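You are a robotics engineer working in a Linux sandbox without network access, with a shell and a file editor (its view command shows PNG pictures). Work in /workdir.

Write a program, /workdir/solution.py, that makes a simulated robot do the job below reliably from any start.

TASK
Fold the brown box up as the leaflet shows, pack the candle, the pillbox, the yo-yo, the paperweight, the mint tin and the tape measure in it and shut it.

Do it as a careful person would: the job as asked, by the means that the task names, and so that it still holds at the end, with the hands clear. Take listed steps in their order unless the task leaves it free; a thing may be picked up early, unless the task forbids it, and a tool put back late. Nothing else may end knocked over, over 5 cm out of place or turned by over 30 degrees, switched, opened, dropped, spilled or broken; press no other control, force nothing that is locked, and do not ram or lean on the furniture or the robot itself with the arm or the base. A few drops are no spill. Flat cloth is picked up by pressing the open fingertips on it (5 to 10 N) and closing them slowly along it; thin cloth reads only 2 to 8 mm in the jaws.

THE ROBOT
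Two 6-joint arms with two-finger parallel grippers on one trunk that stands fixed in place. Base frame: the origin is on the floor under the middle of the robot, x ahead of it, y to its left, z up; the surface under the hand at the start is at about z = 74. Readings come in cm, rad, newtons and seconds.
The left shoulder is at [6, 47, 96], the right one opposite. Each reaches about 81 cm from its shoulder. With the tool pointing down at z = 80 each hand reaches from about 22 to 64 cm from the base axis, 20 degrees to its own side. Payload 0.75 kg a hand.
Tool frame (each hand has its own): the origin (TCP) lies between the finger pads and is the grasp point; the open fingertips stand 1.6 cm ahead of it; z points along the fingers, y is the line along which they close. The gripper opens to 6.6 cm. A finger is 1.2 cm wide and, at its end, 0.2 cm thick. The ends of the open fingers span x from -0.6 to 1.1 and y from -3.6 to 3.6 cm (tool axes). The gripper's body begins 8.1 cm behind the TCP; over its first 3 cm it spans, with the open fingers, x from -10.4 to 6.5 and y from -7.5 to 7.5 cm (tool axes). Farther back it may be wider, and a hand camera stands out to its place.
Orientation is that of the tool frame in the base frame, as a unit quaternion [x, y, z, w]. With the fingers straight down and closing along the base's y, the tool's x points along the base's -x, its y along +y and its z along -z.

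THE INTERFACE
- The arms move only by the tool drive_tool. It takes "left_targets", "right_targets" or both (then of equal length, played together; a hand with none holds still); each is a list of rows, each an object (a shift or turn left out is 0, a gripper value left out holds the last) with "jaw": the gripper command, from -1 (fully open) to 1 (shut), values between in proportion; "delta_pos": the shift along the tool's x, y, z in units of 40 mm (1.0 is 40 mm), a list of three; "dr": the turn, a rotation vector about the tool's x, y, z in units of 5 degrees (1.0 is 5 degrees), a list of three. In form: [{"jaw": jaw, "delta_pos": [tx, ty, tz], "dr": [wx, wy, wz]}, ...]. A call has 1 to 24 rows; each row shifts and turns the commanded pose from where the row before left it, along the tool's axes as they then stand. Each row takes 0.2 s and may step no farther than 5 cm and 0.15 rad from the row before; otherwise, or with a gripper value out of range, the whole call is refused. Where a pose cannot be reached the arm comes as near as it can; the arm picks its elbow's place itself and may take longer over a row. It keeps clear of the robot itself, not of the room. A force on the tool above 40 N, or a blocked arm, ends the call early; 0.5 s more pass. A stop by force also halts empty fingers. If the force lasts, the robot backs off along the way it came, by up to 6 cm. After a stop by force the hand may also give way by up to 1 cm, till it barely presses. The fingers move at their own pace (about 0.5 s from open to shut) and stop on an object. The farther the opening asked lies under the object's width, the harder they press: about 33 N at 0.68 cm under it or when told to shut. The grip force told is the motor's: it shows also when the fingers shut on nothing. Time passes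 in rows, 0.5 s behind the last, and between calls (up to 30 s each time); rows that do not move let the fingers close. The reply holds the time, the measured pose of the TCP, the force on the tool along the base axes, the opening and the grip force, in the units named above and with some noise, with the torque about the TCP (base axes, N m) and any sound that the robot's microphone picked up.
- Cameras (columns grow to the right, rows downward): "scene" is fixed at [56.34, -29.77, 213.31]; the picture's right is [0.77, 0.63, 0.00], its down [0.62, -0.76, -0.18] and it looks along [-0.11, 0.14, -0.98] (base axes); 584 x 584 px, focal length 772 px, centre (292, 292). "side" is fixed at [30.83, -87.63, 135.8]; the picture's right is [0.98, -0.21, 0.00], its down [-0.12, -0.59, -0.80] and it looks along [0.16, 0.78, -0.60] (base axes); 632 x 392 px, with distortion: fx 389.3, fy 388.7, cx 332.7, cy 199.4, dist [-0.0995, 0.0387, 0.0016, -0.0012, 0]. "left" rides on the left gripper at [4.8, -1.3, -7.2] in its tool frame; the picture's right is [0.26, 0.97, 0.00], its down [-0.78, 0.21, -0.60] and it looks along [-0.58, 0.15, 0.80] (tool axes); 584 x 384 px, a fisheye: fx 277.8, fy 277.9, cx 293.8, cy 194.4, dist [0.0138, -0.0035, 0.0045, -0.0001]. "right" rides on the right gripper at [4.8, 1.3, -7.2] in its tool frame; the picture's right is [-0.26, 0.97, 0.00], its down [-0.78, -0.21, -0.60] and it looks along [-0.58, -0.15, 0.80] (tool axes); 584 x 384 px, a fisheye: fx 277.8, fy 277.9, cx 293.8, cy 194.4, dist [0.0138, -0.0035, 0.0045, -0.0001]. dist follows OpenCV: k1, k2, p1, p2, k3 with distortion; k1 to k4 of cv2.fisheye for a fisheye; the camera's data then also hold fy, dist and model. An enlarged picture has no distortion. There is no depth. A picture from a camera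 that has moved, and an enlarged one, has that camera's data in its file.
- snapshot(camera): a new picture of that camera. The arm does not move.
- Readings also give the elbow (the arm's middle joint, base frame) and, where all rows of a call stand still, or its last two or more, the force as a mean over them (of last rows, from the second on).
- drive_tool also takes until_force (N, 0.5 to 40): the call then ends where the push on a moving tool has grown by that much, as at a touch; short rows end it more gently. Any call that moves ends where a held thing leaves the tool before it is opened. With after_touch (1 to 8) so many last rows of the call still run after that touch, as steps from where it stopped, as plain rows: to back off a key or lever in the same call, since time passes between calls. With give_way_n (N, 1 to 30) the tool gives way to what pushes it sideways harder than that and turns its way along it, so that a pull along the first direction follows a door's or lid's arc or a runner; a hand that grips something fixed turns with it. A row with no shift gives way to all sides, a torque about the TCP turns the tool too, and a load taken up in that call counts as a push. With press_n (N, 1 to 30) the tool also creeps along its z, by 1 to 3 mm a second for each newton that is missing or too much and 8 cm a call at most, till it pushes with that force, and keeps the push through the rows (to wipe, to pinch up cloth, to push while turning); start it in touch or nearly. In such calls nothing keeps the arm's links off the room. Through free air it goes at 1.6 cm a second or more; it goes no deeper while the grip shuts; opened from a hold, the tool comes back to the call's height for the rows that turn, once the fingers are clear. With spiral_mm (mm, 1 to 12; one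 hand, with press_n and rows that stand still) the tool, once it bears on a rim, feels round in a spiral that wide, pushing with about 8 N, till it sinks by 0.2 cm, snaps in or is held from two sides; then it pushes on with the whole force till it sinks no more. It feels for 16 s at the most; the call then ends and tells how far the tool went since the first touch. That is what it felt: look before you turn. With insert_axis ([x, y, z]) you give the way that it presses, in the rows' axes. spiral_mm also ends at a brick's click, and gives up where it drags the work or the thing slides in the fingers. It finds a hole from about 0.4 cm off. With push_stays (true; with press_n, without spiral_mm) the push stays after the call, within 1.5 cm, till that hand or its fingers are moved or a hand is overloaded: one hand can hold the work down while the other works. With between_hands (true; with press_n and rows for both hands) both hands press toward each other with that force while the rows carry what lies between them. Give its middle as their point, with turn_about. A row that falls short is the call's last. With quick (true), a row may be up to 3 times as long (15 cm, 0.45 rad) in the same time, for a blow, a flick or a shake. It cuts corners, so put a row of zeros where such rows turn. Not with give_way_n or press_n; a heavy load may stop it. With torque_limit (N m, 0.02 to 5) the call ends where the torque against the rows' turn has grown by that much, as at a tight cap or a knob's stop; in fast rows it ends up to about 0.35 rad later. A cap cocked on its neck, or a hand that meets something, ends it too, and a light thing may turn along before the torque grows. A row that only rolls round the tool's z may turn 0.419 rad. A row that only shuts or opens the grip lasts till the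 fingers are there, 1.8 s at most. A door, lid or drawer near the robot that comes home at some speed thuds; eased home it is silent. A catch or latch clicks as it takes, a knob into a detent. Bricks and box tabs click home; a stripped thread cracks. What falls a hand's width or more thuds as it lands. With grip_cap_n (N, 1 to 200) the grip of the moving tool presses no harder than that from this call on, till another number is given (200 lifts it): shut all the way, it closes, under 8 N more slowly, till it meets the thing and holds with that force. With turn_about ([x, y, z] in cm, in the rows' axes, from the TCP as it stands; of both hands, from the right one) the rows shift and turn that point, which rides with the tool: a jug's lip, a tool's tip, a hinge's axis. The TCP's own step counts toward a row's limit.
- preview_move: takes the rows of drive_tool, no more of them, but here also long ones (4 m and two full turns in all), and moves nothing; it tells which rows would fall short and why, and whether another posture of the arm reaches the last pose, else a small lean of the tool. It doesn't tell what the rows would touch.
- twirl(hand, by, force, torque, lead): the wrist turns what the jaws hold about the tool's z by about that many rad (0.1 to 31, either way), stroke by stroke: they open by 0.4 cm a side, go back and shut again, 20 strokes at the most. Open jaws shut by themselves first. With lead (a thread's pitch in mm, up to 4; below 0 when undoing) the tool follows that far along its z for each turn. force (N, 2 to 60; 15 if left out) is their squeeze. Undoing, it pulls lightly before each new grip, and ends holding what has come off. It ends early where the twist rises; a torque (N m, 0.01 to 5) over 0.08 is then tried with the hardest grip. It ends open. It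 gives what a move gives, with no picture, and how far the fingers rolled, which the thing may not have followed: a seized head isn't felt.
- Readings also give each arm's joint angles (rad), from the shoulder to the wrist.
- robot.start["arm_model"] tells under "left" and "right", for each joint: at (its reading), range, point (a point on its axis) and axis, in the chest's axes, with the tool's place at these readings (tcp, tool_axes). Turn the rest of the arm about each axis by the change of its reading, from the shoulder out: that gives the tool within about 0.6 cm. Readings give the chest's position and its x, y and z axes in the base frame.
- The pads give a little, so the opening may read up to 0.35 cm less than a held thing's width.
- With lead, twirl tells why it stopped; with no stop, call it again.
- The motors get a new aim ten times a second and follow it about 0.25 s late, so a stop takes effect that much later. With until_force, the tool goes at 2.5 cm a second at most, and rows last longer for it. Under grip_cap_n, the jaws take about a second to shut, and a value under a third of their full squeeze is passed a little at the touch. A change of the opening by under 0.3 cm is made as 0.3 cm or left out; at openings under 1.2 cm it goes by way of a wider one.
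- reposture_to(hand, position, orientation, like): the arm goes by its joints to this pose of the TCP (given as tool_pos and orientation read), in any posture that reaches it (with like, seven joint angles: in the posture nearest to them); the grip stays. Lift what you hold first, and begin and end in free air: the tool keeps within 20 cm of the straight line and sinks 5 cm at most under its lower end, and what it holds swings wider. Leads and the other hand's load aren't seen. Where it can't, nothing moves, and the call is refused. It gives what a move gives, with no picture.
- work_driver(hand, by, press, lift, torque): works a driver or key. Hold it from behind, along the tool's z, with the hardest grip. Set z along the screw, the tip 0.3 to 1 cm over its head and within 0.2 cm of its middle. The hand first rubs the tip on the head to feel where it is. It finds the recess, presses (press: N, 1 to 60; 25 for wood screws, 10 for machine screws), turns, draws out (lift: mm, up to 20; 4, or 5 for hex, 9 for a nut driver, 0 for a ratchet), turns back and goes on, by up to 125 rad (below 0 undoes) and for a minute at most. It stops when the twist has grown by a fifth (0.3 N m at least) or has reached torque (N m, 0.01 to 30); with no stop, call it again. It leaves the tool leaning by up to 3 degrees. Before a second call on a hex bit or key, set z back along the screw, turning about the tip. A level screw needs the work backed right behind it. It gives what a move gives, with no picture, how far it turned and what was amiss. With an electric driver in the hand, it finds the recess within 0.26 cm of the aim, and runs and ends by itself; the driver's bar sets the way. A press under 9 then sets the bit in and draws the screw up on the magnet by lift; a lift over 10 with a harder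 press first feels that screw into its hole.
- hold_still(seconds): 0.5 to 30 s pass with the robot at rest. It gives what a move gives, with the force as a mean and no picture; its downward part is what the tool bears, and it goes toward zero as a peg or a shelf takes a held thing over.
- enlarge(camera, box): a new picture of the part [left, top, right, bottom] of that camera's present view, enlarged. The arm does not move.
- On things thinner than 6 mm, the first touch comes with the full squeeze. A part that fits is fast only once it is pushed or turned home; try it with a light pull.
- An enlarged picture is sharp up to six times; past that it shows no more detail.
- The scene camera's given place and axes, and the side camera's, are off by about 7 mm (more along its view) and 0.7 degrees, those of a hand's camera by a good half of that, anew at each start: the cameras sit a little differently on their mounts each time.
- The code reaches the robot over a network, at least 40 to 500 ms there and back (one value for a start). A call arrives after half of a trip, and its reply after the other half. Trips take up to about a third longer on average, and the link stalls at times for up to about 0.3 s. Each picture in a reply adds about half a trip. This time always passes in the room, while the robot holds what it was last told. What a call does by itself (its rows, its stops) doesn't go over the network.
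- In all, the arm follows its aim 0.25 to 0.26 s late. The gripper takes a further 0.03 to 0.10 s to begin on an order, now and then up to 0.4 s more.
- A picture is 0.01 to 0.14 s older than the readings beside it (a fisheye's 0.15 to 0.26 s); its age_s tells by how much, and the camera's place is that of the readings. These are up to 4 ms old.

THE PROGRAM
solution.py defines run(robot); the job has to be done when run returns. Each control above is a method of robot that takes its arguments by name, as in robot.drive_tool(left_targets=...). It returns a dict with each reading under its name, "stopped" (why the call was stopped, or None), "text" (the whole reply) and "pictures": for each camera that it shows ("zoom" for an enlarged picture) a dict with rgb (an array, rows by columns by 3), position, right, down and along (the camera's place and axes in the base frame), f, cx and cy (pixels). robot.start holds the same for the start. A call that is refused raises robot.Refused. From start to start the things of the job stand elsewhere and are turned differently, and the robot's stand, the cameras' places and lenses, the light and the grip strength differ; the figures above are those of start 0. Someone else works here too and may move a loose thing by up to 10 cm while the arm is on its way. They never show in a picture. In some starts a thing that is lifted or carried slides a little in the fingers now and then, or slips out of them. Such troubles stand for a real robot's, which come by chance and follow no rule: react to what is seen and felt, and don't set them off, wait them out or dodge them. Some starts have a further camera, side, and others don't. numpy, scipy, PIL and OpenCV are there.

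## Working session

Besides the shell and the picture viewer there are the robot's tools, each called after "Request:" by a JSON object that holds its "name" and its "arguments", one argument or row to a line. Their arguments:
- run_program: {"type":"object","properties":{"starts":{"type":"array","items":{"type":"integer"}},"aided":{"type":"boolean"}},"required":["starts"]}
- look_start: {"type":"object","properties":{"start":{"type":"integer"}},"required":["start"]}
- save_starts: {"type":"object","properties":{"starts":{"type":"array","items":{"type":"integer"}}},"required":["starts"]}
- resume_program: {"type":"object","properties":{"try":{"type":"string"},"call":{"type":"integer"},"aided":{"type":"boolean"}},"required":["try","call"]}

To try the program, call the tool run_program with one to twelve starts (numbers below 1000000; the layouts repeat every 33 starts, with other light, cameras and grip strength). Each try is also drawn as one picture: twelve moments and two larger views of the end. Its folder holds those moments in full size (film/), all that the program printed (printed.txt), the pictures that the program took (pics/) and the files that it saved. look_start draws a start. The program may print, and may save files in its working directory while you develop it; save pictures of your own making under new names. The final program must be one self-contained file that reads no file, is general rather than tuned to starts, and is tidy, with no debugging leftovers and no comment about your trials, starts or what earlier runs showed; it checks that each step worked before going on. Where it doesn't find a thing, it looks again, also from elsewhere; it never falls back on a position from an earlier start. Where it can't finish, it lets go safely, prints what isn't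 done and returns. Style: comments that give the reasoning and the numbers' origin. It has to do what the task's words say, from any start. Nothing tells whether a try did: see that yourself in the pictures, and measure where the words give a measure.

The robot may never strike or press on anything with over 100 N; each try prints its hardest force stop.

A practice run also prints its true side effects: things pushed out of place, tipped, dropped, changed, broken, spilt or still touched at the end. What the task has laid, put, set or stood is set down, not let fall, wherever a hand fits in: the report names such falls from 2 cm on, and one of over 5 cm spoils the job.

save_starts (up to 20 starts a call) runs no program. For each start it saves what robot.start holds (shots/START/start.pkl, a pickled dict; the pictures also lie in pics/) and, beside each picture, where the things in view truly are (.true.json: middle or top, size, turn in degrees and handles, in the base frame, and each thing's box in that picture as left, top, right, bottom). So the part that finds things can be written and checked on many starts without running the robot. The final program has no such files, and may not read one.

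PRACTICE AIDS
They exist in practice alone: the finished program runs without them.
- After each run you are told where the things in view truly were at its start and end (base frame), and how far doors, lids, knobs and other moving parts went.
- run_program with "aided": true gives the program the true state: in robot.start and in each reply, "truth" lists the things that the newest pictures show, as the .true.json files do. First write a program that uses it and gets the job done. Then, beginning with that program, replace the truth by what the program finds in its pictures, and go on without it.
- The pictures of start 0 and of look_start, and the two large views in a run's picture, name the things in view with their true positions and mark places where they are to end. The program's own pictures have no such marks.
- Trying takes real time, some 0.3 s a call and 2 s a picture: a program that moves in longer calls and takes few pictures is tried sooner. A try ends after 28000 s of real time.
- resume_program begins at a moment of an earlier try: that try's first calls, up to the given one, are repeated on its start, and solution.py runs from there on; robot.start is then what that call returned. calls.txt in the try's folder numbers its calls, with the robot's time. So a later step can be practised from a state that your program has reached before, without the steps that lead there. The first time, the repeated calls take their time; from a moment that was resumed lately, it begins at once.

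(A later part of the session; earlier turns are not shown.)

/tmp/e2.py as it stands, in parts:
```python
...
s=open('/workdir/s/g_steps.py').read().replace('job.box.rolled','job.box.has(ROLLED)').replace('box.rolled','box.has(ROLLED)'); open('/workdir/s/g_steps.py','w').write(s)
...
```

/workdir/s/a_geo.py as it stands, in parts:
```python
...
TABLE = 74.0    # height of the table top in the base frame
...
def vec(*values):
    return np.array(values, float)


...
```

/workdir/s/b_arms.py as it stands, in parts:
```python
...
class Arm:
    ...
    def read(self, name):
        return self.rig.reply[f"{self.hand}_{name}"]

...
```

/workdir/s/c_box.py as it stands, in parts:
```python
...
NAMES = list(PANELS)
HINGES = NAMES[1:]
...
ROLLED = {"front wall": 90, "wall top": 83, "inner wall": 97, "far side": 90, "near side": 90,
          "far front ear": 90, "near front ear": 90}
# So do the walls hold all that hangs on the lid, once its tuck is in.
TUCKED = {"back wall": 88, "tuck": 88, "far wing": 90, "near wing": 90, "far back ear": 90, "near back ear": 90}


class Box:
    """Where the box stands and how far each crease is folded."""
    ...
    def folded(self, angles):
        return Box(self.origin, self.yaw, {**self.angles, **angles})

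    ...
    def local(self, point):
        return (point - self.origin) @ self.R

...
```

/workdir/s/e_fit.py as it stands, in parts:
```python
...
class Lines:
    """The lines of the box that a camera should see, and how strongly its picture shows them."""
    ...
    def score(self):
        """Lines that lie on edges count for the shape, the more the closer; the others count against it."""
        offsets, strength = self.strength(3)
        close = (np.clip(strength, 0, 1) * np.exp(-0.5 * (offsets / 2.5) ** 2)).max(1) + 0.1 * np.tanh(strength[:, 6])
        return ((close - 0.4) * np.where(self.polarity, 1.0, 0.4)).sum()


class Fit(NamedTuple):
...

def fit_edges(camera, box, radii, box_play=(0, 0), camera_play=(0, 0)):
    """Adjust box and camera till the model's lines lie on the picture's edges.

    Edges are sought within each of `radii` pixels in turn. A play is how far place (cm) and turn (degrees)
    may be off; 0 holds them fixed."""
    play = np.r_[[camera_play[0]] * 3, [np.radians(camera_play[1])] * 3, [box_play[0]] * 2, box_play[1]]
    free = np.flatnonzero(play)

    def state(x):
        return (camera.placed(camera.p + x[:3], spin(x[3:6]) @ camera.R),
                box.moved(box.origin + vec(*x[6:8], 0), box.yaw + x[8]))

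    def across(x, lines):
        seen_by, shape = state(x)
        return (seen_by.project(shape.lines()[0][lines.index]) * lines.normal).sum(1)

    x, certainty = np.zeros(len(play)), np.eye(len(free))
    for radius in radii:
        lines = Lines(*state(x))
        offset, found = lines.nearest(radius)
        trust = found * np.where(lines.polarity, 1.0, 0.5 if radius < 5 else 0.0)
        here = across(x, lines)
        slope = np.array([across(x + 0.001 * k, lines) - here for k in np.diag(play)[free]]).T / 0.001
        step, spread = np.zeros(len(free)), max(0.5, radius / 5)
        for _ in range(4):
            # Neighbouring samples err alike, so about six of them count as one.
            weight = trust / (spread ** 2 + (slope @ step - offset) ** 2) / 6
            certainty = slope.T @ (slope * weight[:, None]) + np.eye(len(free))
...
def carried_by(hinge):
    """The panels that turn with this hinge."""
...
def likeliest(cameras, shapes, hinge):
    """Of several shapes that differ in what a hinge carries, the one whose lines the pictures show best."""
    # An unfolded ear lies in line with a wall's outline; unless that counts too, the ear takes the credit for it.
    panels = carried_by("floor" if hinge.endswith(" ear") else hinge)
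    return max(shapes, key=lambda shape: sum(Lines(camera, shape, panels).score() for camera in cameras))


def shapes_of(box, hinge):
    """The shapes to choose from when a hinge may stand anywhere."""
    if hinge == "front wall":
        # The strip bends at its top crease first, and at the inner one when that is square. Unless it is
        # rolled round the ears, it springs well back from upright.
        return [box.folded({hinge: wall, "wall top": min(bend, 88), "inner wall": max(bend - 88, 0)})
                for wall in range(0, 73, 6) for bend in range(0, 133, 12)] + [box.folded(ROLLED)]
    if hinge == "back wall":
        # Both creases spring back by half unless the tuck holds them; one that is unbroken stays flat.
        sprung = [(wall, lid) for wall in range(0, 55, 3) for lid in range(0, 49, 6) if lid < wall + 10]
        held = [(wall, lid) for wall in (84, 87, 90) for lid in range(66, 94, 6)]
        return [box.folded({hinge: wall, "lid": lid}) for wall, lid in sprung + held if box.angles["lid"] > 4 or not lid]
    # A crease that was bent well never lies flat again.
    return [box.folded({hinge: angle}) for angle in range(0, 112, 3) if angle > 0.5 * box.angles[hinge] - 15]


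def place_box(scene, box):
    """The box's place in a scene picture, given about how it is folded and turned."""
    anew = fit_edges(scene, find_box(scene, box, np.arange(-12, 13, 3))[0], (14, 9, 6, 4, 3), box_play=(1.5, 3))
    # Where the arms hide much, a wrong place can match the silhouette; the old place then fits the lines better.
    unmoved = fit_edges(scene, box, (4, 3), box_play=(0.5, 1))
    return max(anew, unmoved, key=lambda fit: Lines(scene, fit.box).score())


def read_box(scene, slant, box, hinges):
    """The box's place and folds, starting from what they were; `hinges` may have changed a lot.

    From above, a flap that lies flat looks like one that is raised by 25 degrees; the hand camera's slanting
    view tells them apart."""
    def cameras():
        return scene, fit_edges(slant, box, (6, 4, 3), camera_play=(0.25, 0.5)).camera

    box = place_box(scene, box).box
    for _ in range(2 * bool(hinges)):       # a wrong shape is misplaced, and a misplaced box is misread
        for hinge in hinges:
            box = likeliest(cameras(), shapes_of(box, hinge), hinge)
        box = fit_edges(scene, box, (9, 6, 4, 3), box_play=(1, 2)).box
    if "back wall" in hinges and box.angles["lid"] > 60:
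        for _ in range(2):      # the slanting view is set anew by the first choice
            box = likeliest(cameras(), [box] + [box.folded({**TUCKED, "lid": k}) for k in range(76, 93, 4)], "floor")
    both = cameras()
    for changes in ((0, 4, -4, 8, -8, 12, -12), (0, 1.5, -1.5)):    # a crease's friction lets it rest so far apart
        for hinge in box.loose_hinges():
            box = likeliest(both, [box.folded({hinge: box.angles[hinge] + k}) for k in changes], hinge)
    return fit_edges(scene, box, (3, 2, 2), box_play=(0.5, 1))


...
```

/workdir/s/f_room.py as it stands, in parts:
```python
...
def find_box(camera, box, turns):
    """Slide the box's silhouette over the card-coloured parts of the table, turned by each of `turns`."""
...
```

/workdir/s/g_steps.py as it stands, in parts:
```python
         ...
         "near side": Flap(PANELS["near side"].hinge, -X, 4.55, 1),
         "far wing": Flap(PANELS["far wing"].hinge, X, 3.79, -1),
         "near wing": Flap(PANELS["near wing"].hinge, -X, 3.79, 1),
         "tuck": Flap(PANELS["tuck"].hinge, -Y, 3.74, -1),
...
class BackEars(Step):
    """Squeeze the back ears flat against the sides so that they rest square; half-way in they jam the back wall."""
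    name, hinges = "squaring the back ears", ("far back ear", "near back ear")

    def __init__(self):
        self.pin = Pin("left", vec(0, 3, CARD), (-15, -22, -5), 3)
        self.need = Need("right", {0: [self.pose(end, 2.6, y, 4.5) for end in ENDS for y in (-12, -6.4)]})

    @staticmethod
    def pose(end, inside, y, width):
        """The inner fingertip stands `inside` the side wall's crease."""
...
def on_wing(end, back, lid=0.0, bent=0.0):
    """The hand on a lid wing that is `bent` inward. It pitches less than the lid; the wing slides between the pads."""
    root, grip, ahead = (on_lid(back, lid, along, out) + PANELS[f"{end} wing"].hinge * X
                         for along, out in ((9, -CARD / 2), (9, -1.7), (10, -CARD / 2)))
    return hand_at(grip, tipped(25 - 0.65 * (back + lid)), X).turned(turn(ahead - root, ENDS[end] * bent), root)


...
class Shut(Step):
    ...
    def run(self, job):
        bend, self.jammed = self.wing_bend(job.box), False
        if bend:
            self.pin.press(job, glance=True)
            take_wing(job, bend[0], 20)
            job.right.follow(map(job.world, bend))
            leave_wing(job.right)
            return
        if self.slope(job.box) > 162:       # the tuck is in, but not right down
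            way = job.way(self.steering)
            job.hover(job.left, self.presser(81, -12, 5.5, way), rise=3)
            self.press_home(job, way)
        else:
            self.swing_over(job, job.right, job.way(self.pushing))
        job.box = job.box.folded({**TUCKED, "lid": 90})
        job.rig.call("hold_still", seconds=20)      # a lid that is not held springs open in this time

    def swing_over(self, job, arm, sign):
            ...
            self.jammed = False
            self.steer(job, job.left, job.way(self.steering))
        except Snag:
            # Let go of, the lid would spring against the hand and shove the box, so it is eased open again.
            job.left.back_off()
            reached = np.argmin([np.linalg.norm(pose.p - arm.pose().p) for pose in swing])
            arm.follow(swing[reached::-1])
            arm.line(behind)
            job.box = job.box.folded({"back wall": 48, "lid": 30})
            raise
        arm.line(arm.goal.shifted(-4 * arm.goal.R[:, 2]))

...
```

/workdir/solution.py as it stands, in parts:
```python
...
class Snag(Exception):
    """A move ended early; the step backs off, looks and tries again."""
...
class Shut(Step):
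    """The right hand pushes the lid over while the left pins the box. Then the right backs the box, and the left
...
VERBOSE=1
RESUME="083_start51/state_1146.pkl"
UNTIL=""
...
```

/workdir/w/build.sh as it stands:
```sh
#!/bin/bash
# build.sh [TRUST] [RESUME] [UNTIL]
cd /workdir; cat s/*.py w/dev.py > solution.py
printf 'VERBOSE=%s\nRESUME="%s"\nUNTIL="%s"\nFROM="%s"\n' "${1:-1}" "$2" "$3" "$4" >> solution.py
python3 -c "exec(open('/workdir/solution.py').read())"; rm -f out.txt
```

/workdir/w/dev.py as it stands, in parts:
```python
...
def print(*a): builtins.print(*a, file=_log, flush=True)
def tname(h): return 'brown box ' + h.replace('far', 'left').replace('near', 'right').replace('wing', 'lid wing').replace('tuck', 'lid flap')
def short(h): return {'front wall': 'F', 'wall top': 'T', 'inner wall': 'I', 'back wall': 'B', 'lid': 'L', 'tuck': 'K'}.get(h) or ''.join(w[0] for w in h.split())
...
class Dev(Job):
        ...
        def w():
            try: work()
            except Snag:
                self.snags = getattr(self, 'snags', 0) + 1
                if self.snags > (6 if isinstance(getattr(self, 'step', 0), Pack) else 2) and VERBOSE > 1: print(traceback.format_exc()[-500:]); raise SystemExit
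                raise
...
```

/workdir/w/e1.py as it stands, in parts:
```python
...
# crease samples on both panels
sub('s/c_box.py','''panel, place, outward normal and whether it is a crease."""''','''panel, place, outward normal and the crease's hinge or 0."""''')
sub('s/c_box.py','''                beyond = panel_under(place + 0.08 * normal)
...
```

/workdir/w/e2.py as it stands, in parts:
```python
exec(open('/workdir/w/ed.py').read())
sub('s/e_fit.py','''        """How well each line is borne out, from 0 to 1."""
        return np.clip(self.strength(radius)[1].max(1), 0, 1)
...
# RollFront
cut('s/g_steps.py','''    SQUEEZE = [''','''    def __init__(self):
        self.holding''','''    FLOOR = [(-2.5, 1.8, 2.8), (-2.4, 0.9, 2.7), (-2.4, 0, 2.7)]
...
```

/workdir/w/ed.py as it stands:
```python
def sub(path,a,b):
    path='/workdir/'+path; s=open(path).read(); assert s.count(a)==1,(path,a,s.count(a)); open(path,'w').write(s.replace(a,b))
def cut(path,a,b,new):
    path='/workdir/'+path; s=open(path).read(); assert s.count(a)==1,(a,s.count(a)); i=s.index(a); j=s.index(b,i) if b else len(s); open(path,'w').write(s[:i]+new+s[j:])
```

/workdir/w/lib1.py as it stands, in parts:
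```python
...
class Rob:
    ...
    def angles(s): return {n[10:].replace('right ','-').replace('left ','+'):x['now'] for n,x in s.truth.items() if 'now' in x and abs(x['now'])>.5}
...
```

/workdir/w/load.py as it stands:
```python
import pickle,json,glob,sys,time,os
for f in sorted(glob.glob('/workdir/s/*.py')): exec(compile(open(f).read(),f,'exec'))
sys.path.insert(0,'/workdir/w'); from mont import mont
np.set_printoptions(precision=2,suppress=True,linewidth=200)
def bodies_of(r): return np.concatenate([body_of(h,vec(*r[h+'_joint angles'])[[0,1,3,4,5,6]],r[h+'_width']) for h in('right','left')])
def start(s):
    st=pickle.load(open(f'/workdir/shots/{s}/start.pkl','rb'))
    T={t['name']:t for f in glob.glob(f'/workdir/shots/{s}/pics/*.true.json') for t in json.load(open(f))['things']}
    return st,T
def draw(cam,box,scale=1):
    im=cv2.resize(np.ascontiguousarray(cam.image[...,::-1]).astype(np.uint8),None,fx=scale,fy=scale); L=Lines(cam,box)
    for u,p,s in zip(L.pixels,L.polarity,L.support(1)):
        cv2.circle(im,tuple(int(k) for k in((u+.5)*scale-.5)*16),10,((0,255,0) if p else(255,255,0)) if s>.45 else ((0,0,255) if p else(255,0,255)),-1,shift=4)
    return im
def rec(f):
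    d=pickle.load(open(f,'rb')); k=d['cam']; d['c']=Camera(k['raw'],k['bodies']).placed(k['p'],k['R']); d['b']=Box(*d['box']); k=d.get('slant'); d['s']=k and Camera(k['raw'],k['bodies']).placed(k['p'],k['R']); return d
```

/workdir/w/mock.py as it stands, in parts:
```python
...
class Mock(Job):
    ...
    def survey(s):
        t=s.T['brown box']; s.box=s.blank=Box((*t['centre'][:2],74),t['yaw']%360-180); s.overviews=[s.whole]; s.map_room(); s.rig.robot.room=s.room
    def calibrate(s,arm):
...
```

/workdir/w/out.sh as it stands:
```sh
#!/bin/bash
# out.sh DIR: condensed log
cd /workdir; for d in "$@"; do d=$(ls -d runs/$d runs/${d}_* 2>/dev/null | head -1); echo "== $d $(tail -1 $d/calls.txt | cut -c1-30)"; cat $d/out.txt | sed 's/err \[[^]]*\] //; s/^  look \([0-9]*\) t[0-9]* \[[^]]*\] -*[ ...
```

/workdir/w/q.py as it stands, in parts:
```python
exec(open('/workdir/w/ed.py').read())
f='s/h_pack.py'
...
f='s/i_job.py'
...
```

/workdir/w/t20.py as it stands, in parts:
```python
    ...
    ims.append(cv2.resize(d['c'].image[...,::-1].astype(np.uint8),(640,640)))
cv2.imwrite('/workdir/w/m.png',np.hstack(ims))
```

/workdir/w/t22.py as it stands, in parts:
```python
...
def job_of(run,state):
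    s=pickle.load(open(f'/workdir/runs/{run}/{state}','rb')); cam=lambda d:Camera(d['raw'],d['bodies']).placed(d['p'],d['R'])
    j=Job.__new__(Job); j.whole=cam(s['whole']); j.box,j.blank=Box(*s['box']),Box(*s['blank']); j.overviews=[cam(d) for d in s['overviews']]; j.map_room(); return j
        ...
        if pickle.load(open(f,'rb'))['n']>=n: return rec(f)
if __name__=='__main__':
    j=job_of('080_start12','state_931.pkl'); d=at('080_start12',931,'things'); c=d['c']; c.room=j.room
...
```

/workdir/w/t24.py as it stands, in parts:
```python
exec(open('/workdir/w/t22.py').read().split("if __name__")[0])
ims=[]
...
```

```bash
cd /workdir; cat > w/t26.py <<'EOF'
exec(open('/workdir/w/t22.py').read().split("if __name__")[0])
def tname(h): return 'brown box ' + h.replace('far', 'left').replace('near', 'right').replace('wing', 'lid wing').replace('tuck', 'lid flap')
def true_box(T):
    t = T['brown box']; b = Box((*t['centre'][:2], TABLE), t['yaw'] % 360 - 180, {h: T.get(tname(h), {}).get('now', 0) for h in HINGES})
    p = b.local(vec(*T[tname('lid')]['pivot'])); a = np.degrees(np.arctan2(p[2] - .15, -8.65 - p[1])); b.angles['back wall'] = a if a > 4 else 0
    return b
def sh(b): return f"{b.origin[:2]} {b.yaw:.0f} "+' '.join(f"{''.join(w[0] for w in h.split())}{b.angles[h]:.0f}" for h in ('back wall','lid','tuck','far wing','near wing','far back ear','near back ear'))
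if __name__=='__main__':
    j=job_of('084_start51','state_1146.pkl'); ims=[]
    for k in (2,3,5,7,9,13,15):
        d=rec(f'/workdir/runs/084_start51/d{k:03d}_look.pkl'); c,s=d['c'],d['s']; c.room=s.room=j.room
        t=true_box(d['truth']).folded(ROLLED); f=fit_edges(c,t,(4,3,2),box_play=(.5,1))
        print(k,'true',sh(t),'share',round(f.share,2),'score',round(Lines(c,f.box).score(),1),'| before',sh(Box(*d['before'])))
        if k in (5,7,9): ims+=[draw(c,f.box),cv2.resize(draw(s,f.box),(584,584))]
    cv2.imwrite('/workdir/w/m.png',np.vstack([np.hstack([cv2.resize(i,(500,500)) for i in ims[::2]]),np.hstack([cv2.resize(i,(500,330)) for i in ims[1::2]])]))
EOF
python3 w/t26.py
```

```text
2 true [40.5 -9.6] 1 bw49 l33 t74 fw90 nw87 fbe93 nbe102 share 0.86 score 364.5 | before [40.2  -9.75] 1 bw45 l30 t70 fw90 nw86 fbe88 nbe102
3 true [41.2 -7.5] -2 bw49 l33 t77 fw90 nw75 fbe93 nbe102 share 0.99 score 288.2 | before [40.23 -9.39] 1 bw88 l90 t88 fw90 nw90 fbe90 nbe90
5 true [40.7 -5.9] -6 bw50 l33 t79 fw90 nw74 fbe93 nbe102 share 1.0 score 266.4 | before [39.23 -9.02] -3 bw88 l90 t88 fw90 nw90 fbe90 nbe90
7 true [39.8 -8.8] 0 bw49 l33 t79 fw90 nw73 fbe92 nbe102 share 0.98 score 304.7 | before [39.07 -8.88] -2 bw45 l30 t86 fw93 nw74 fbe92 nbe103
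9 true [ 46.2 -14. ] -10 bw41 l31 t78 fw90 nw87 fbe92 nbe101 share 0.97 score 347.3 | before [ 40.94 -11.79] 11 bw51 l32 t77 fw89 nw72 fbe94 nbe106
13 true [40.4 -9.8] 1 bw49 l33 t78 fw90 nw87 fbe93 nbe102 share 0.85 score 356.6 | before [40.1  -9.89] -0 bw45 l30 t80 fw93 nw86 fbe92 nbe106
15 true [ 44.5 -12.8] 6 bw44 l29 t63 fw90 nw87 fbe92 nbe101 share 0.83 score 293.1 | before [ 41.02 -12.03] 11 bw57 l24 t74 fw92 nw86 fbe94 nbe106
```

View /workdir/w/m.png

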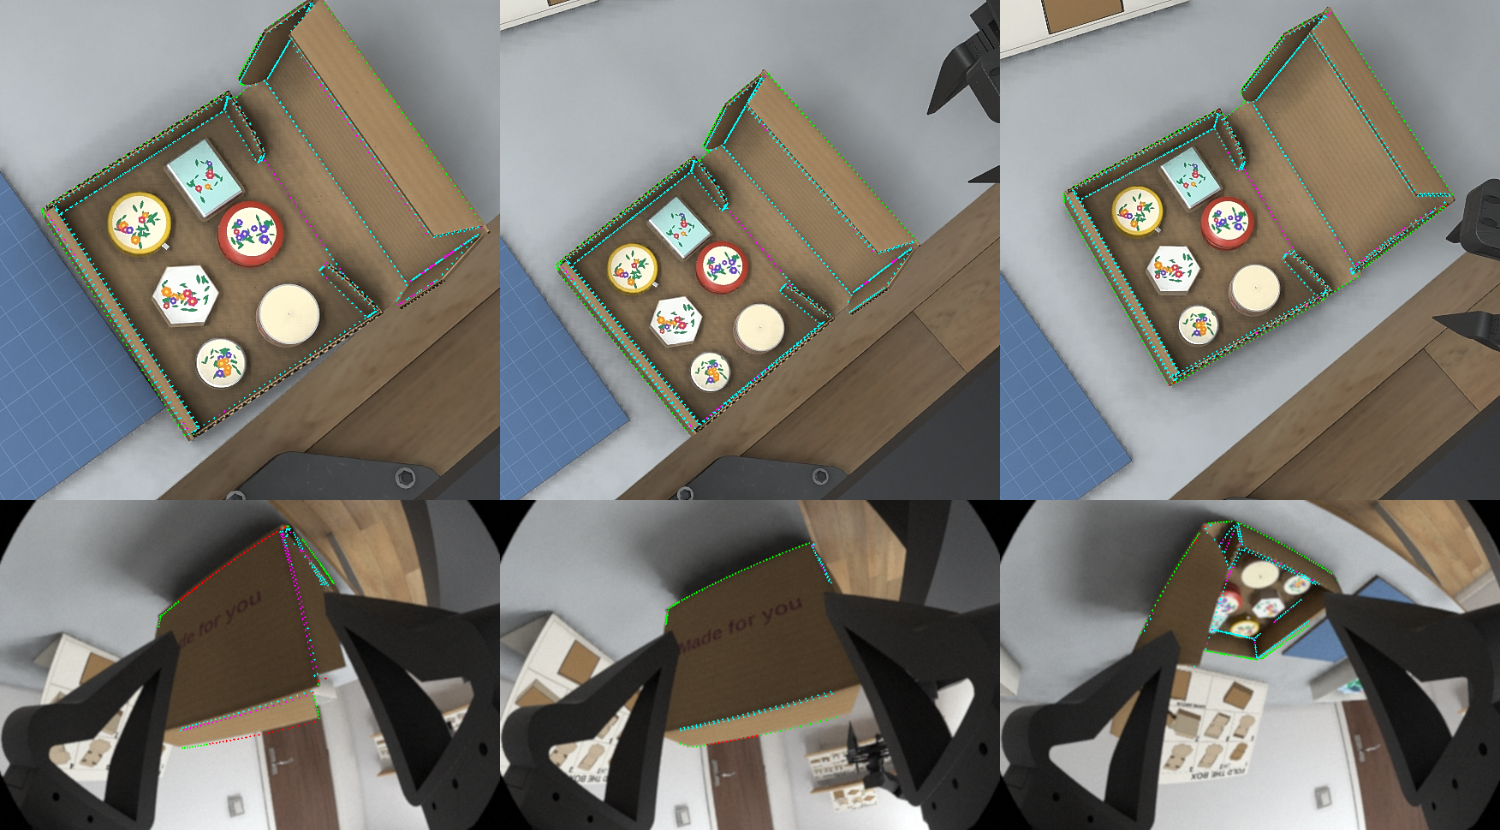

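```bash
cd /workdir; cp -r s w/s_bak16a; cat > w/e12.py <<'EOF'
exec(open('/workdir/w/ed.py').read())
sub('s/e_fit.py','''    box = place_box(scene, box).box
    for _ in range(2 * bool(hinges)):''','''    # A lid that was pushed over is shut or has sprung back; the two are so unlike that each is placed by itself.
    guesses = [box.folded(SHUT), box.folded(SPRUNG)] if "back wall" in hinges and box.angles["lid"] > 4 else [box]
    box = max((place_box(scene, guess).box for guess in guesses), key=lambda k: Lines(scene, k).score())
    for _ in range(2 * bool(hinges)):''')
sub('s/c_box.py','''"far back ear": 90, "near back ear": 90}
''','''"far back ear": 90, "near back ear": 90}
SHUT = {**TUCKED, "lid": 90}
SPRUNG = {"back wall": 47, "lid": 31, "tuck": 76}       # where they rest if the tuck does not hold
''')
sub('s/g_steps.py','job.box.folded({**TUCKED, "lid": 90})','job.box.folded(SHUT)')
sub('s/g_steps.py','job.box.folded({"back wall": 48, "lid": 30})','job.box.folded(SPRUNG)')
EOF
python3 w/e12.py; cat > w/t27.py <<'EOF'
exec(open('/workdir/w/t26.py').read().split("if __name__")[0])
j=job_of('084_start51','state_1146.pkl')
for k in (2,3,5,7,9,13,15):
    d=rec(f'/workdir/runs/084_start51/d{k:03d}_look.pkl'); c,s=d['c'],d['s']; c.room=s.room=j.room
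    t=true_box(d['truth']); t0=time.time(); f=read_box(c,s,Box(*d['before']),('back wall',))
    print(k,'true',sh(t),'| read',sh(f.box),round(f.share,2),round(time.time()-t0,1))
for r in sorted(glob.glob('/workdir/runs/083_*')):
    d=rec(sorted(glob.glob(r+'/d*_look.pkl'))[-1]); c,s=d['c'],d['s']
    j=job_of(r.split('/')[-1],os.path.basename(sorted(glob.glob(r+'/state_*.pkl'))[0])); c.room=s.room=j.room
    t=true_box(d['truth']); f=read_box(c,s,Box(*d['before']),('back wall',))
    print(r[-7:],'true',sh(t),'| read',sh(f.box),round(f.share,2))
EOF
python3 w/t27.py
```

```text
Traceback (most recent call last):
  File "/workdir/w/t27.py", line 1, in <module>
    exec(open('/workdir/w/t26.py').read().split("if __name__")[0])
    ~~~~^^^^^^^^^^^^^^^^^^^^^^^^^^^^^^^^^^^^^^^^^^^^^^^^^^^^^^^^^^
  File "<string>", line 1
    exec(open('/workdir/w/t22.py').read().split("
                                                ^
SyntaxError: unterminated string literal (detected at line 1)
```

```bash
cd /workdir; python3 - <<'EOF'
a=open('w/t22.py').read().split("if __name__")[0]
b=open('w/t26.py').read().split("\n",1)[1].split("if __name__")[0]
open('w/ld2.py','w').write(a+b)
EOF
sed -i '1s/.*/exec(open("\/workdir\/w\/ld2.py").read())/' w/t27.py; python3 w/t27.py
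```

```text
2 true [40.5 -9.6] 1 bw49 l33 t74 fw90 nw87 fbe93 nbe102 | read [40.21 -8.41] 1 bw48 l30 t76 fw92 nw86 fbe78 nbe113 0.67 7.0
3 true [41.2 -7.5] -2 bw49 l33 t77 fw90 nw75 fbe93 nbe102 | read [41.01 -7.36] -2 bw51 l30 t82 fw90 nw76 fbe92 nbe102 0.91 6.6
5 true [40.7 -5.9] -6 bw50 l33 t79 fw90 nw74 fbe93 nbe102 | read [40.6  -5.54] -5 bw88 l88 t88 fw90 nw90 fbe90 nbe90 0.54 6.4
7 true [39.8 -8.8] 0 bw49 l33 t79 fw90 nw73 fbe92 nbe102 | read [39.62 -7.51] -1 bw48 l30 t78 fw92 nw68 fbe78 nbe114 0.66 8.1
9 true [ 46.2 -14. ] -10 bw41 l31 t78 fw90 nw87 fbe92 nbe101 | read [ 46.02 -13.94] -10 bw39 l34 t66 fw92 nw80 fbe92 nbe102 0.95 7.3
13 true [40.4 -9.8] 1 bw49 l33 t78 fw90 nw87 fbe93 nbe102 | read [40.2  -9.72] 0 bw42 l42 t74 fw89 nw86 fbe93 nbe104 0.86 7.3
15 true [ 44.5 -12.8] 6 bw44 l29 t63 fw90 nw87 fbe92 nbe101 | read [ 44.37 -13.79] 6 bw48 l30 t74 fw90 nw84 fbe104 nbe114 0.62 7.8
start33 true [ 37.3 -10.1] 9 bw88 l92 t88 fw90 nw90 fbe90 nbe90 | read [ 37.01 -10.12] 9 bw88 l92 t88 fw90 nw90 fbe90 nbe90 0.96
start34 true [ 36.3 -10.3] 7 bw87 l93 t87 fw88 nw88 fbe89 nbe89 | read [36.74 -9.93] 8 bw87 l90 t88 fw76 nw76 fbe98 nbe92 0.98
start37 true [ 37.9 -10. ] 8 bw87 l91 t88 fw90 nw92 fbe89 nbe89 | read [38.15 -9.32] 9 bw87 l90 t82 fw76 nw80 fbe104 nbe82 0.98
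start40 true [ 36.7 -10.2] 8 bw87 l93 t87 fw90 nw91 fbe89 nbe90 | read [ 37.14 -10.63] 8 bw88 l92 t88 fw90 nw90 fbe90 nbe90 0.97
start42 true [36.8 -9.6] 8 bw87 l92 t88 fw89 nw90 fbe89 nbe89 | read [37.04 -9.6 ] 7 bw87 l90 t78 fw80 nw76 fbe96 nbe80 0.99
start43 true [ 36.5 -10.1] 8 bw87 l92 t87 fw88 nw90 fbe89 nbe89 | read [ 36.92 -10.13] 8 bw87 l90 t90 fw78 nw78 fbe104 nbe100 0.88
start45 true [ 32.7 -11.4] 2 bw88 l92 t87 fw88 nw89 fbe89 nbe89 | read [ 31.99 -11.84] 1 bw88 l92 t88 fw90 nw90 fbe90 nbe90 0.96
start46 true [38.9 -3.7] 7 bw87 l92 t87 fw93 nw90 fbe90 nbe90 | read [39.4  -3.86] 7 bw90 l88 t82 fw76 nw80 fbe80 nbe84 0.97
start49 true [37.2 -9.3] 7 bw87 l92 t88 fw95 nw88 fbe89 nbe90 | read [36.66 -9.53] 7 bw88 l92 t88 fw90 nw90 fbe90 nbe90 0.8
start50 true [36.4 -9.9] 8 bw87 l90 t88 fw91 nw90 fbe89 nbe89 | read [ 36.97 -10.17] 8 bw87 l90 t90 fw84 nw76 fbe98 nbe82 0.98
start51 true [40.9 -7.7] -1 bw49 l28 t76 fw90 nw78 fbe93 nbe102 | read [40.67 -8.11] -2 bw48 l30 t74 fw90 nw76 fbe98 nbe76 0.77
start52 true [40.8 -8.5] -2 bw89 l92 t88 fw88 nw91 fbe93 nbe92 | read [41.03 -8.22] -1 bw88 l92 t88 fw90 nw90 fbe90 nbe90 0.94
```

```bash
cd /workdir; cat > w/t28.py <<'EOF'
exec(open("/workdir/w/ld2.py").read())
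j=job_of('084_start51','state_1146.pkl')
for k in (2,5,7,15):
    d=rec(f'/workdir/runs/084_start51/d{k:03d}_look.pkl'); c,s=d['c'],d['s']; c.room=s.room=j.room
    t=true_box(d['truth']); b=Box(*d['before']); print(k,'true',sh(t))
    for g in (SHUT,SPRUNG):
        g=b.folded(g); fb,sc=find_box(c,g,np.arange(-12,13,3)); a=fit_edges(c,fb,(14,9,6,4,3),box_play=(1.5,3)); u=fit_edges(c,g,(4,3),box_play=(.5,1))
        print('   sil',fb.origin[:2],round(fb.yaw),round(sc,2),'anew',a.box.origin[:2],round(a.box.yaw),round(Lines(c,a.box).score()),'unmoved',u.box.origin[:2],round(Lines(c,u.box).score()))
EOF
python3 w/t28.py
```

```text
2 true [40.5 -9.6] 1 bw49 l33 t74 fw90 nw87 fbe93 nbe102
   sil [ 41.5 -23. ] 7 1.1 anew [ 41.86 -22.82] 12 1 unmoved [40.23 -9.49] 191
   sil [40.5 -9. ] 1 1.33 anew [40.21 -8.36] 1 245 unmoved [40.23 -9.47] 239
5 true [40.7 -5.9] -6 bw50 l33 t79 fw90 nw74 fbe93 nbe102
   sil [41.  -5.5] -3 0.75 anew [40.56 -5.51] -4 112 unmoved [39.27 -9.07] -17
   sil [41. -4.] -6 1.1 anew [40.64 -4.46] -7 112 unmoved [39.06 -9.09] -55
7 true [39.8 -8.8] 0 bw49 l33 t79 fw90 nw73 fbe92 nbe102
   sil [ 41. -22.] 7 0.97 anew [ 40.88 -21.74] 10 -9 unmoved [39.15 -8.69] 134
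   sil [40. -8.] 1 1.08 anew [39.62 -7.45] -1 163 unmoved [39.21 -8.71] 53
15 true [ 44.5 -12.8] 6 bw44 l29 t63 fw90 nw87 fbe92 nbe101
   sil [ 46.  -27.5] 8 1.3 anew [ 45.72 -26.84] 6 58 unmoved [ 41.09 -12.05] -64
   sil [ 44.5 -13.5] 8 1.37 anew [ 44.35 -13.73] 6 146 unmoved [ 40.98 -11.98] -137
```

```bash
cd /workdir; cat > w/e12.py <<'EOF'
exec(open('/workdir/w/ed.py').read())
sub('s/e_fit.py','''    # A lid that was pushed over is shut or has sprung back; the two are so unlike that each is placed by itself.
    guesses = [box.folded(SHUT), box.folded(SPRUNG)] if "back wall" in hinges and box.angles["lid"] > 4 else [box]
    box = max((place_box(scene, guess).box for guess in guesses), key=lambda k: Lines(scene, k).score())
''','''    if "back wall" in hinges and box.angles["lid"] > 4:
        # A lid that was pushed over is shut or has sprung back; the two are so unlike that each is placed by
        # itself. A sprung lid stands so high that a few degrees shift it far, so only the tray tells the place.
        tray = place_box(scene, box.folded(SPRUNG), sorted(set(range(len(NAMES))) - set(carried_by("back wall")))).box
        box = likeliest([scene], shapes_of(tray, "back wall") + [place_box(scene, box.folded(SHUT)).box], "floor")
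    else:
        box = place_box(scene, box).box
''')
sub('s/e_fit.py','def fit_edges(camera, box, radii, box_play=(0, 0), camera_play=(0, 0)):','def fit_edges(camera, box, radii, box_play=(0, 0), camera_play=(0, 0), panels=None):')
sub('s/e_fit.py','''        lines = Lines(*state(x))
        offset''','''        lines = Lines(*state(x), panels)
        offset''')
sub('s/e_fit.py','def place_box(scene, box):','def place_box(scene, box, panels=None):')
sub('s/e_fit.py','''    anew = fit_edges(scene, find_box(scene, box, np.arange(-12, 13, 3))[0], (14, 9, 6, 4, 3), box_play=(1.5, 3))
''','''    rough = find_box(scene, box, np.arange(-12, 13, 3))[0]
    anew = fit_edges(scene, rough, (14, 9, 6, 4, 3), box_play=(1.5, 3), panels=panels)
''')
sub('s/e_fit.py','''(4, 3), box_play=(0.5, 1))
    return max(anew, unmoved, key=lambda fit: Lines(scene, fit.box).score())''','''(4, 3), box_play=(0.5, 1), panels=panels)
    return max(anew, unmoved, key=lambda fit: Lines(scene, fit.box, panels).score())''')
EOF
python3 w/e12.py; python3 w/t27.py
```

```text
2 true [40.5 -9.6] 1 bw49 l33 t74 fw90 nw87 fbe93 nbe102 | read [40.23 -9.46] 1 bw51 l30 t76 fw90 nw86 fbe91 nbe101 0.86 10.2
3 true [41.2 -7.5] -2 bw49 l33 t77 fw90 nw75 fbe93 nbe102 | read [41.01 -7.29] -2 bw51 l30 t76 fw90 nw76 fbe90 nbe100 0.99 9.0
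5 true [40.7 -5.9] -6 bw50 l33 t79 fw90 nw74 fbe93 nbe102 | read [40.51 -5.8 ] -6 bw42 l42 t76 fw90 nw80 fbe92 nbe104 1.0 9.8
7 true [39.8 -8.8] 0 bw49 l33 t79 fw90 nw73 fbe92 nbe102 | read [39.62 -8.73] -1 bw42 l42 t74 fw89 nw66 fbe92 nbe104 0.99 10.2
9 true [ 46.2 -14. ] -10 bw41 l31 t78 fw90 nw87 fbe92 nbe101 | read [ 46.03 -13.9 ] -10 bw42 l30 t80 fw90 nw80 fbe92 nbe102 0.96 9.7
13 true [40.4 -9.8] 1 bw49 l33 t78 fw90 nw87 fbe93 nbe102 | read [40.2  -9.72] 0 bw42 l42 t74 fw89 nw86 fbe93 nbe104 0.86 10.2
15 true [ 44.5 -12.8] 6 bw44 l29 t63 fw90 nw87 fbe92 nbe101 | read [ 44.25 -12.71] 6 bw44 l30 t70 fw90 nw84 fbe92 nbe104 0.84 10.3
start33 true [ 37.3 -10.1] 9 bw88 l92 t88 fw90 nw90 fbe90 nbe90 | read [ 37.01 -10.12] 9 bw88 l92 t88 fw90 nw90 fbe90 nbe90 0.96
start34 true [ 36.3 -10.3] 7 bw87 l93 t87 fw88 nw88 fbe89 nbe89 | read [36.74 -9.93] 8 bw87 l90 t88 fw76 nw76 fbe98 nbe92 0.98
start37 true [ 37.9 -10. ] 8 bw87 l91 t88 fw90 nw92 fbe89 nbe89 | read [38.15 -9.32] 9 bw87 l90 t82 fw76 nw80 fbe104 nbe82 0.98
start40 true [ 36.7 -10.2] 8 bw87 l93 t87 fw90 nw91 fbe89 nbe90 | read [ 37.14 -10.63] 8 bw88 l92 t88 fw90 nw90 fbe90 nbe90 0.97
start42 true [36.8 -9.6] 8 bw87 l92 t88 fw89 nw90 fbe89 nbe89 | read [37.04 -9.6 ] 7 bw87 l90 t78 fw80 nw76 fbe96 nbe80 0.99
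start43 true [ 36.5 -10.1] 8 bw87 l92 t87 fw88 nw90 fbe89 nbe89 | read [ 36.92 -10.13] 8 bw87 l90 t90 fw78 nw78 fbe104 nbe100 0.88
start45 true [ 32.7 -11.4] 2 bw88 l92 t87 fw88 nw89 fbe89 nbe89 | read [ 31.99 -11.84] 1 bw88 l92 t88 fw90 nw90 fbe90 nbe90 0.96
start46 true [38.9 -3.7] 7 bw87 l92 t87 fw93 nw90 fbe90 nbe90 | read [39.4  -3.86] 7 bw90 l86 t66 fw78 nw80 fbe80 nbe84 0.96
start49 true [37.2 -9.3] 7 bw87 l92 t88 fw95 nw88 fbe89 nbe90 | read [36.66 -9.53] 7 bw88 l92 t88 fw90 nw90 fbe90 nbe90 0.8
start50 true [36.4 -9.9] 8 bw87 l90 t88 fw91 nw90 fbe89 nbe89 | read [ 36.97 -10.17] 8 bw87 l90 t90 fw84 nw76 fbe98 nbe82 0.98
start51 true [40.9 -7.7] -1 bw49 l28 t76 fw90 nw78 fbe93 nbe102 | read [40.66 -7.49] -2 bw51 l24 t76 fw90 nw76 fbe92 nbe100 0.92
start52 true [40.8 -8.5] -2 bw89 l92 t88 fw88 nw91 fbe93 nbe92 | read [41.03 -8.22] -1 bw88 l92 t88 fw90 nw90 fbe90 nbe90 0.94
```

```bash
cd /workdir; w/build.sh 1 "083_start51/state_1146.pkl" "" ""; tail -5 solution.py; cat w/o2.sh; cat w/trc.sh
```

```text
    print('    ', text, ' '.join(f'{short(h)}{T[tname(h)]["now"]:.0f}' for h in HINGES if tname(h) in job.rig.newest), 'w', job.left.read('width'), job.left.read('finger_force'), 'tips', job.box.local(job.left.pose().tips), 'box', job.box.local(vec(*T['brown box']['centre'])))
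VERBOSE=1
RESUME="083_start51/state_1146.pkl"
UNTIL=""
FROM=""
#!/bin/bash
# very condensed log
cd /workdir; W=${W:-100} w/out.sh "$@" | sed 's/way [lr] [^;]*;//g; s/move \([0-9]*\) \([a-z]*\)[^;]* \(l\|r\)\(eft\|ight\)[^;]*;/m\1 \2 \3;/g; s/cal right.*//; s/looking again.;//g; s/the force on the tool passed its limit at//g; s/ \(taken\|nested\|in\|down\) F[^;]*;//g; s/packing the[^:]*:/pack:/; s/ \(folding\|turning\|raising\|rolling\|squaring\) the / /; s/ nfe0\/-[0-9]*//g; s/ [fn]be0\/-[0-9]*//g; s/\([0-9]\)\/[0-9]*;/\1;/g; s/ [fn]be[0-9]*\/[0-9]*//g; s/;  */;/g; s/;@[0-9]*;/;/g' | tr '\n' '|' | sed 's/|==/\n==/g' | cut -c1-${C:-2600}; echo
trc () 
{ 
    awk -v a=$2 -v b=$3 '($1>=a && $1<=b && $1+0>0)' runs/$1/trace.txt | sed 's/  */ /g; s/\[ /[/g; s/ \]/]/g; s/\. / /g; s/ way .*//' | cut -c1-170
}
trc "$@"
```

Request:
{"name": "resume_program", "arguments": {
  "try": "083_start51",
  "call": 1146,
  "aided": true
}}

```text
start 51: the program ran to its end; ended at 2046 s after 54 calls; force stops 0; side effects: none; picture: runs/085_start51/film.png
truly, at the start (base frame, cm): brown box middle [47.3, -24.5, 74.1], turned -165.0 degrees; candle middle [39.4, 13.2, 76.2], turned -88.0 degrees; brown box inside top [47.3, -24.7, 74.3], turned -165.0 degrees; pillbox middle [39.7, 4.2, 75.8], turned -88.0 degrees; yo-yo middle [48.4, 13.5, 76.2], turned -88.0 degrees; paperweight middle [48.7, 4.5, 75.9], turned -88.0 degrees; mint tin middle [57.4, 13.8, 75.7], turned -88.0 degrees; tape measure middle [57.5, 4.8, 75.7], turned -88.0 degrees; brown box right front ear middle [32.4, -17.1, 74.1], turned to -0.0 degrees (shut 90.0, open 0.0); brown box front wall middle [44.4, -14.0, 74.1], turned to -0.0 degrees (shut 90.0, open 0.0); brown box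 wall top middle [43.7, -11.5, 74.1], turned to -0.0 degrees (shut 90.0, open 0.0); brown box inner wall middle [43.0, -9.1, 74.1], turned to 0.0 degrees (shut 90.0, open 0.0); brown box right side middle [35.3, -27.8, 74.1], turned to 0.0 degrees (shut 90.0, open 0.0); brown box left front ear middle [56.3, -10.4, 74.1], turned to -0.0 degrees (shut 90.0, open 0.0); brown box right back ear middle [38.2, -38.3, 74.1], turned to 0.0 degrees (shut 90.0, open 0.0); brown box back wall middle [50.2, -35.1, 74.1], turned to -0.0 degrees (shut 90.0, open 0.0)
truly, at the end (base frame, cm): brown box middle [40.4, -10.0, 74.1], turned 179.0 degrees; candle middle [33.9, -12.6, 75.6], turned -117.0 degrees; brown box inside top [40.4, -10.1, 74.3], turned 179.0 degrees; pillbox middle [33.7, -6.3, 75.2], turned -120.0 degrees; yo-yo middle [40.6, -14.0, 75.6], turned -120.0 degrees; paperweight middle [39.6, -7.1, 75.3], turned -121.0 degrees; mint tin middle [46.3, -13.8, 75.1], turned -90.0 degrees; tape measure middle [46.0, -7.5, 75.2], turned -75.0 degrees; brown box right back ear middle [32.7, -18.1, 76.3], turned to 90.0 degrees (shut 90.0, open 0.0); brown box back wall middle [40.2, -18.7, 76.4], turned to 87.8 degrees (shut 90.0, open 0.0); brown box left back ear middle [47.9, -18.5, 76.4], turned to 90.0 degrees (shut 90.0, open 0.0); brown box lid middle [40.4, -10.6, 78.7], turned to 92.1 degrees (shut 90.0, open 0.0); brown box right lid wing middle [30.6, -10.1, 76.9], turned to 87.9 degrees (shut 90.0, open 0.0); brown box right side middle [30.3, -9.7, 76.4], turned to 91.1 degrees (shut 90.0, open 0.0); blue kit board middle [48.7, 9.7, 74.4], turned -89.0 degrees; brown box left lid wing middle [50.1, -10.6, 76.9], turned to 89.2 degrees (shut 90.0, open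 0.0)
truly, parts that move: brown box right front ear turns from 90 (shut) to 0 (open) degrees: -0 at the start, -0 to -0 on the way, -0 at the end; brown box front wall turns from 90 (shut) to 0 (open) degrees: -0 at the start, -0 to 90.6 on the way, 89.4 at the end; brown box wall top turns from 90 (shut) to 0 (open) degrees: -0 at the start, -0 to 80.9 on the way, 80.9 at the end; brown box inner wall turns from 90 (shut) to 0 (open) degrees: 0 at the start, 0 to 98.4 on the way, 98.1 at the end; brown box right side turns from 90 (shut) to 0 (open) degrees: 0 at the start, 0 to 91.2 on the way, 91.1 at the end; brown box left front ear turns from 90 (shut) to 0 (open) degrees: -0 at the start, -0 to -0 on the way, -0 at the end; brown box right back ear turns from 90 (shut) to 0 (open) degrees: 0 at the start, 0 to 101.6 on the way, 90 at the end; brown box back wall turns from 90 (shut) to 0 (open) degrees: -0 at the start, -0 to 91 on the way, 87.8 at the end
```

```bash
cd /workdir; cat runs/085_start51/out.txt; for r in 33 46 52 45; do ls runs/083_start$r/state_* | sed 's/.*state_//; s/.pkl//' | sort -n | tail -1; done; cat > w/fail1.py <<'EOF'
_steer = Shut.steer
def steer(self, job, arm, way):
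    self.nn = getattr(self, 'nn', 0) + 1
    if self.nn == 1: raise Snag('forced')
    _steer(self, job, arm, way)
Shut.steer = steer
EOF
cat w/fail1.py >> solution.py
```

```text
STEP 1146 shutting the lid
  carry to [ 40. -10.] -4.0
  look 1158 t1944 [ 40.4 -10. ] -3 err [-0.3  0.1 -0.6] K70/74 nw94/87
     swung F91 T81 I98 B91 L56 K74 fbe99 nbe102 [ 0.3 -0.2] tilt 0 err [ 0.4 -0.1  0.3] [-0.   8.3  4.9]
   way l (1, -4) 1.1
     taken F89 T81 I98 B91 L69 K74 fbe99 nbe102 [ 0.3 -0.2] tilt 0 err [-0.3  0.1 -0. ] [-4.   7.5  9.4]
     nested F89 T81 I98 B85 L76 K110 fbe90 nbe92 [0.2 0.1] tilt 0 err [-0.4  0.1 -0.1] [-3.6  5.9  8.6]
     in F89 T81 I98 B85 L86 K112 fbe89 nbe90 [-0.  0.] tilt 0 err [-0.4 -0.  -0.1] [-4.   6.1  5.8]
     down F89 T81 I98 B87 L92 K88 fbe89 nbe90 [-0.  0.] tilt 0 err [-0.5  0.1 -0.1] [-4.7  7.6  4.5]
     left off F89 T81 I98 B88 L92 K88 fbe90 nbe90 [-0.  0.] tilt 0 err [-0.5  0.1 -0.1] [-4.5  7.8  7.3]
  look 1200 t2046 [40.2 -9.8] -2 err [-0.2  0.2 -0.7] B88/88
881
1333
1175
1043
```

Request:
{"name": "resume_program", "arguments": {
  "try": "083_start51",
  "call": 1146,
  "aided": true
}}

```text
start 51: the program ran to its end; ended at 2117 s after 89 calls; force stops 0; side effects: none; picture: runs/086_start51/film.png
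truly, at the start (base frame, cm): brown box middle [47.3, -24.5, 74.1], turned -165.0 degrees; candle middle [39.4, 13.2, 76.2], turned -88.0 degrees; brown box inside top [47.3, -24.7, 74.3], turned -165.0 degrees; pillbox middle [39.7, 4.2, 75.8], turned -88.0 degrees; yo-yo middle [48.4, 13.5, 76.2], turned -88.0 degrees; paperweight middle [48.7, 4.5, 75.9], turned -88.0 degrees; mint tin middle [57.4, 13.8, 75.7], turned -88.0 degrees; tape measure middle [57.5, 4.8, 75.7], turned -88.0 degrees; brown box right front ear middle [32.4, -17.1, 74.1], turned to -0.0 degrees (shut 90.0, open 0.0); brown box front wall middle [44.4, -14.0, 74.1], turned to -0.0 degrees (shut 90.0, open 0.0); brown box wall top middle [43.7, -11.5, 74.1], turned to -0.0 degrees (shut 90.0, open 0.0); brown box inner wall middle [43.0, -9.1, 74.1], turned to 0.0 degrees (shut 90.0, open 0.0); brown box right side middle [35.3, -27.8, 74.1], turned to 0.0 degrees (shut 90.0, open 0.0); brown box left front ear middle [56.3, -10.4, 74.1], turned to -0.0 degrees (shut 90.0, open 0.0); brown box right back ear middle [38.2, -38.3, 74.1], turned to 0.0 degrees (shut 90.0, open 0.0); brown box back wall middle [50.2, -35.1, 74.1], turned to -0.0 degrees (shut 90.0, open 0.0)
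truly, at the end (base frame, cm): brown box middle [40.5, -9.7, 74.1], turned 177.0 degrees; candle middle [34.0, -12.2, 75.6], turned -118.0 degrees; brown box inside top [40.5, -9.9, 74.3], turned 177.0 degrees; pillbox middle [33.9, -6.0, 75.2], turned -121.0 degrees; yo-yo middle [40.6, -13.7, 75.6], turned -122.0 degrees; paperweight middle [39.8, -6.8, 75.3], turned -122.0 degrees; mint tin middle [46.3, -13.6, 75.1], turned -92.0 degrees; tape measure middle [46.2, -7.3, 75.2], turned -77.0 degrees; brown box right back ear middle [32.6, -17.7, 76.3], turned to 89.9 degrees (shut 90.0, open 0.0); brown box back wall middle [40.1, -18.5, 76.4], turned to 87.1 degrees (shut 90.0, open 0.0); brown box left back ear middle [47.7, -18.4, 76.4], turned to 89.3 degrees (shut 90.0, open 0.0); brown box lid middle [40.5, -10.4, 78.7], turned to 92.1 degrees (shut 90.0, open 0.0); brown box right lid wing middle [30.7, -9.6, 77.0], turned to 87.9 degrees (shut 90.0, open 0.0); brown box right side middle [30.4, -9.2, 76.4], turned to 91.0 degrees (shut 90.0, open 0.0); brown box left lid wing middle [50.2, -10.5, 77.0], turned to 89.5 degrees (shut 90.0, open 0.0); blue kit board middle [48.7, 9.7, 74.4], turned -89.0 degrees
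truly, parts that move: brown box right front ear turns from 90 (shut) to 0 (open) degrees: -0 at the start, -0 to -0 on the way, -0 at the end; brown box front wall turns from 90 (shut) to 0 (open) degrees: -0 at the start, -0 to 89.7 on the way, 89.4 at the end; brown box wall top turns from 90 (shut) to 0 (open) degrees: -0 at the start, -0 to 80.8 on the way, 80.8 at the end; brown box inner wall turns from 90 (shut) to 0 (open) degrees: 0 at the start, 0 to 98.4 on the way, 98.1 at the end; brown box right side turns from 90 (shut) to 0 (open) degrees: 0 at the start, 0 to 91.2 on the way, 91 at the end; brown box left front ear turns from 90 (shut) to 0 (open) degrees: -0 at the start, -0 to -0 on the way, -0 at the end; brown box right back ear turns from 90 (shut) to 0 (open) degrees: 0 at the start, 0 to 101.6 on the way, 89.9 at the end; brown box back wall turns from 90 (shut) to 0 (open) degrees: -0 at the start, -0 to 90.9 on the way, 87.1 at the end
```

```bash
cd /workdir; cat runs/086_start51/out.txt
```

```text
STEP 1146 shutting the lid
  carry to [ 40. -10.] -4.0
  look 1160 t1945 [40.5 -9.8] -4 err [-0.2  0.1 -1.2] K70/74 nw83/87
     swung F90 T81 I98 B90 L56 K74 fbe99 nbe102 [ 0.2 -0.1] tilt 0 err [ 0.4 -0.   0.4] [0.3 8.3 5. ]
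   way l (1, -4) 1.3
Stopped (forced); looking again.
  look 1191 t2006 [40.5 -9.6] -4 err [-0.2  0.2 -0. ] B45/48 L36/32 nw87/87
     swung F90 T81 I98 B90 L57 K74 fbe93 nbe102 [ 0.2 -0.2] tilt 0 err [ 0.2 -0.2  0.3] [0.3 8.2 5. ]
   way l (1, -4) 1.4
     taken F89 T81 B90 L69 K74 fbe93 nbe102 nw89 [ 0.2 -0.2] tilt 0 err [-0.2  0.  -0.3] [-4.2  7.6  9.5]
     nested F89 T81 I98 B85 L76 K107 fbe89 nbe90 [0.2 0. ] tilt 0 err [-0.3 -0.  -0.4] [-3.7  5.9  8.6]
     in F89 T81 I98 B87 L86 K106 fbe89 nbe90 [-0.  -0.1] tilt 0 err [-0.3 -0.1 -0.5] [-4.1  6.3  5.8]
     down F89 T81 B88 L92 K88 fbe90 nbe90 nw88 [-0.  -0.1] tilt 0 err [-0.4 -0.1 -0.6] [-4.8  7.8  4.4]
     left off F89 T81 I98 B87 L92 K87 fbe89 nbe90 [-0.  -0.1] tilt 0 err [-0.5 -0.1 -0.6] [-4.6  7.9  7. ]
  look 1235 t2117 [40.3 -9.6] -3 err [-0.2  0.1 -0.1] B88/87
```

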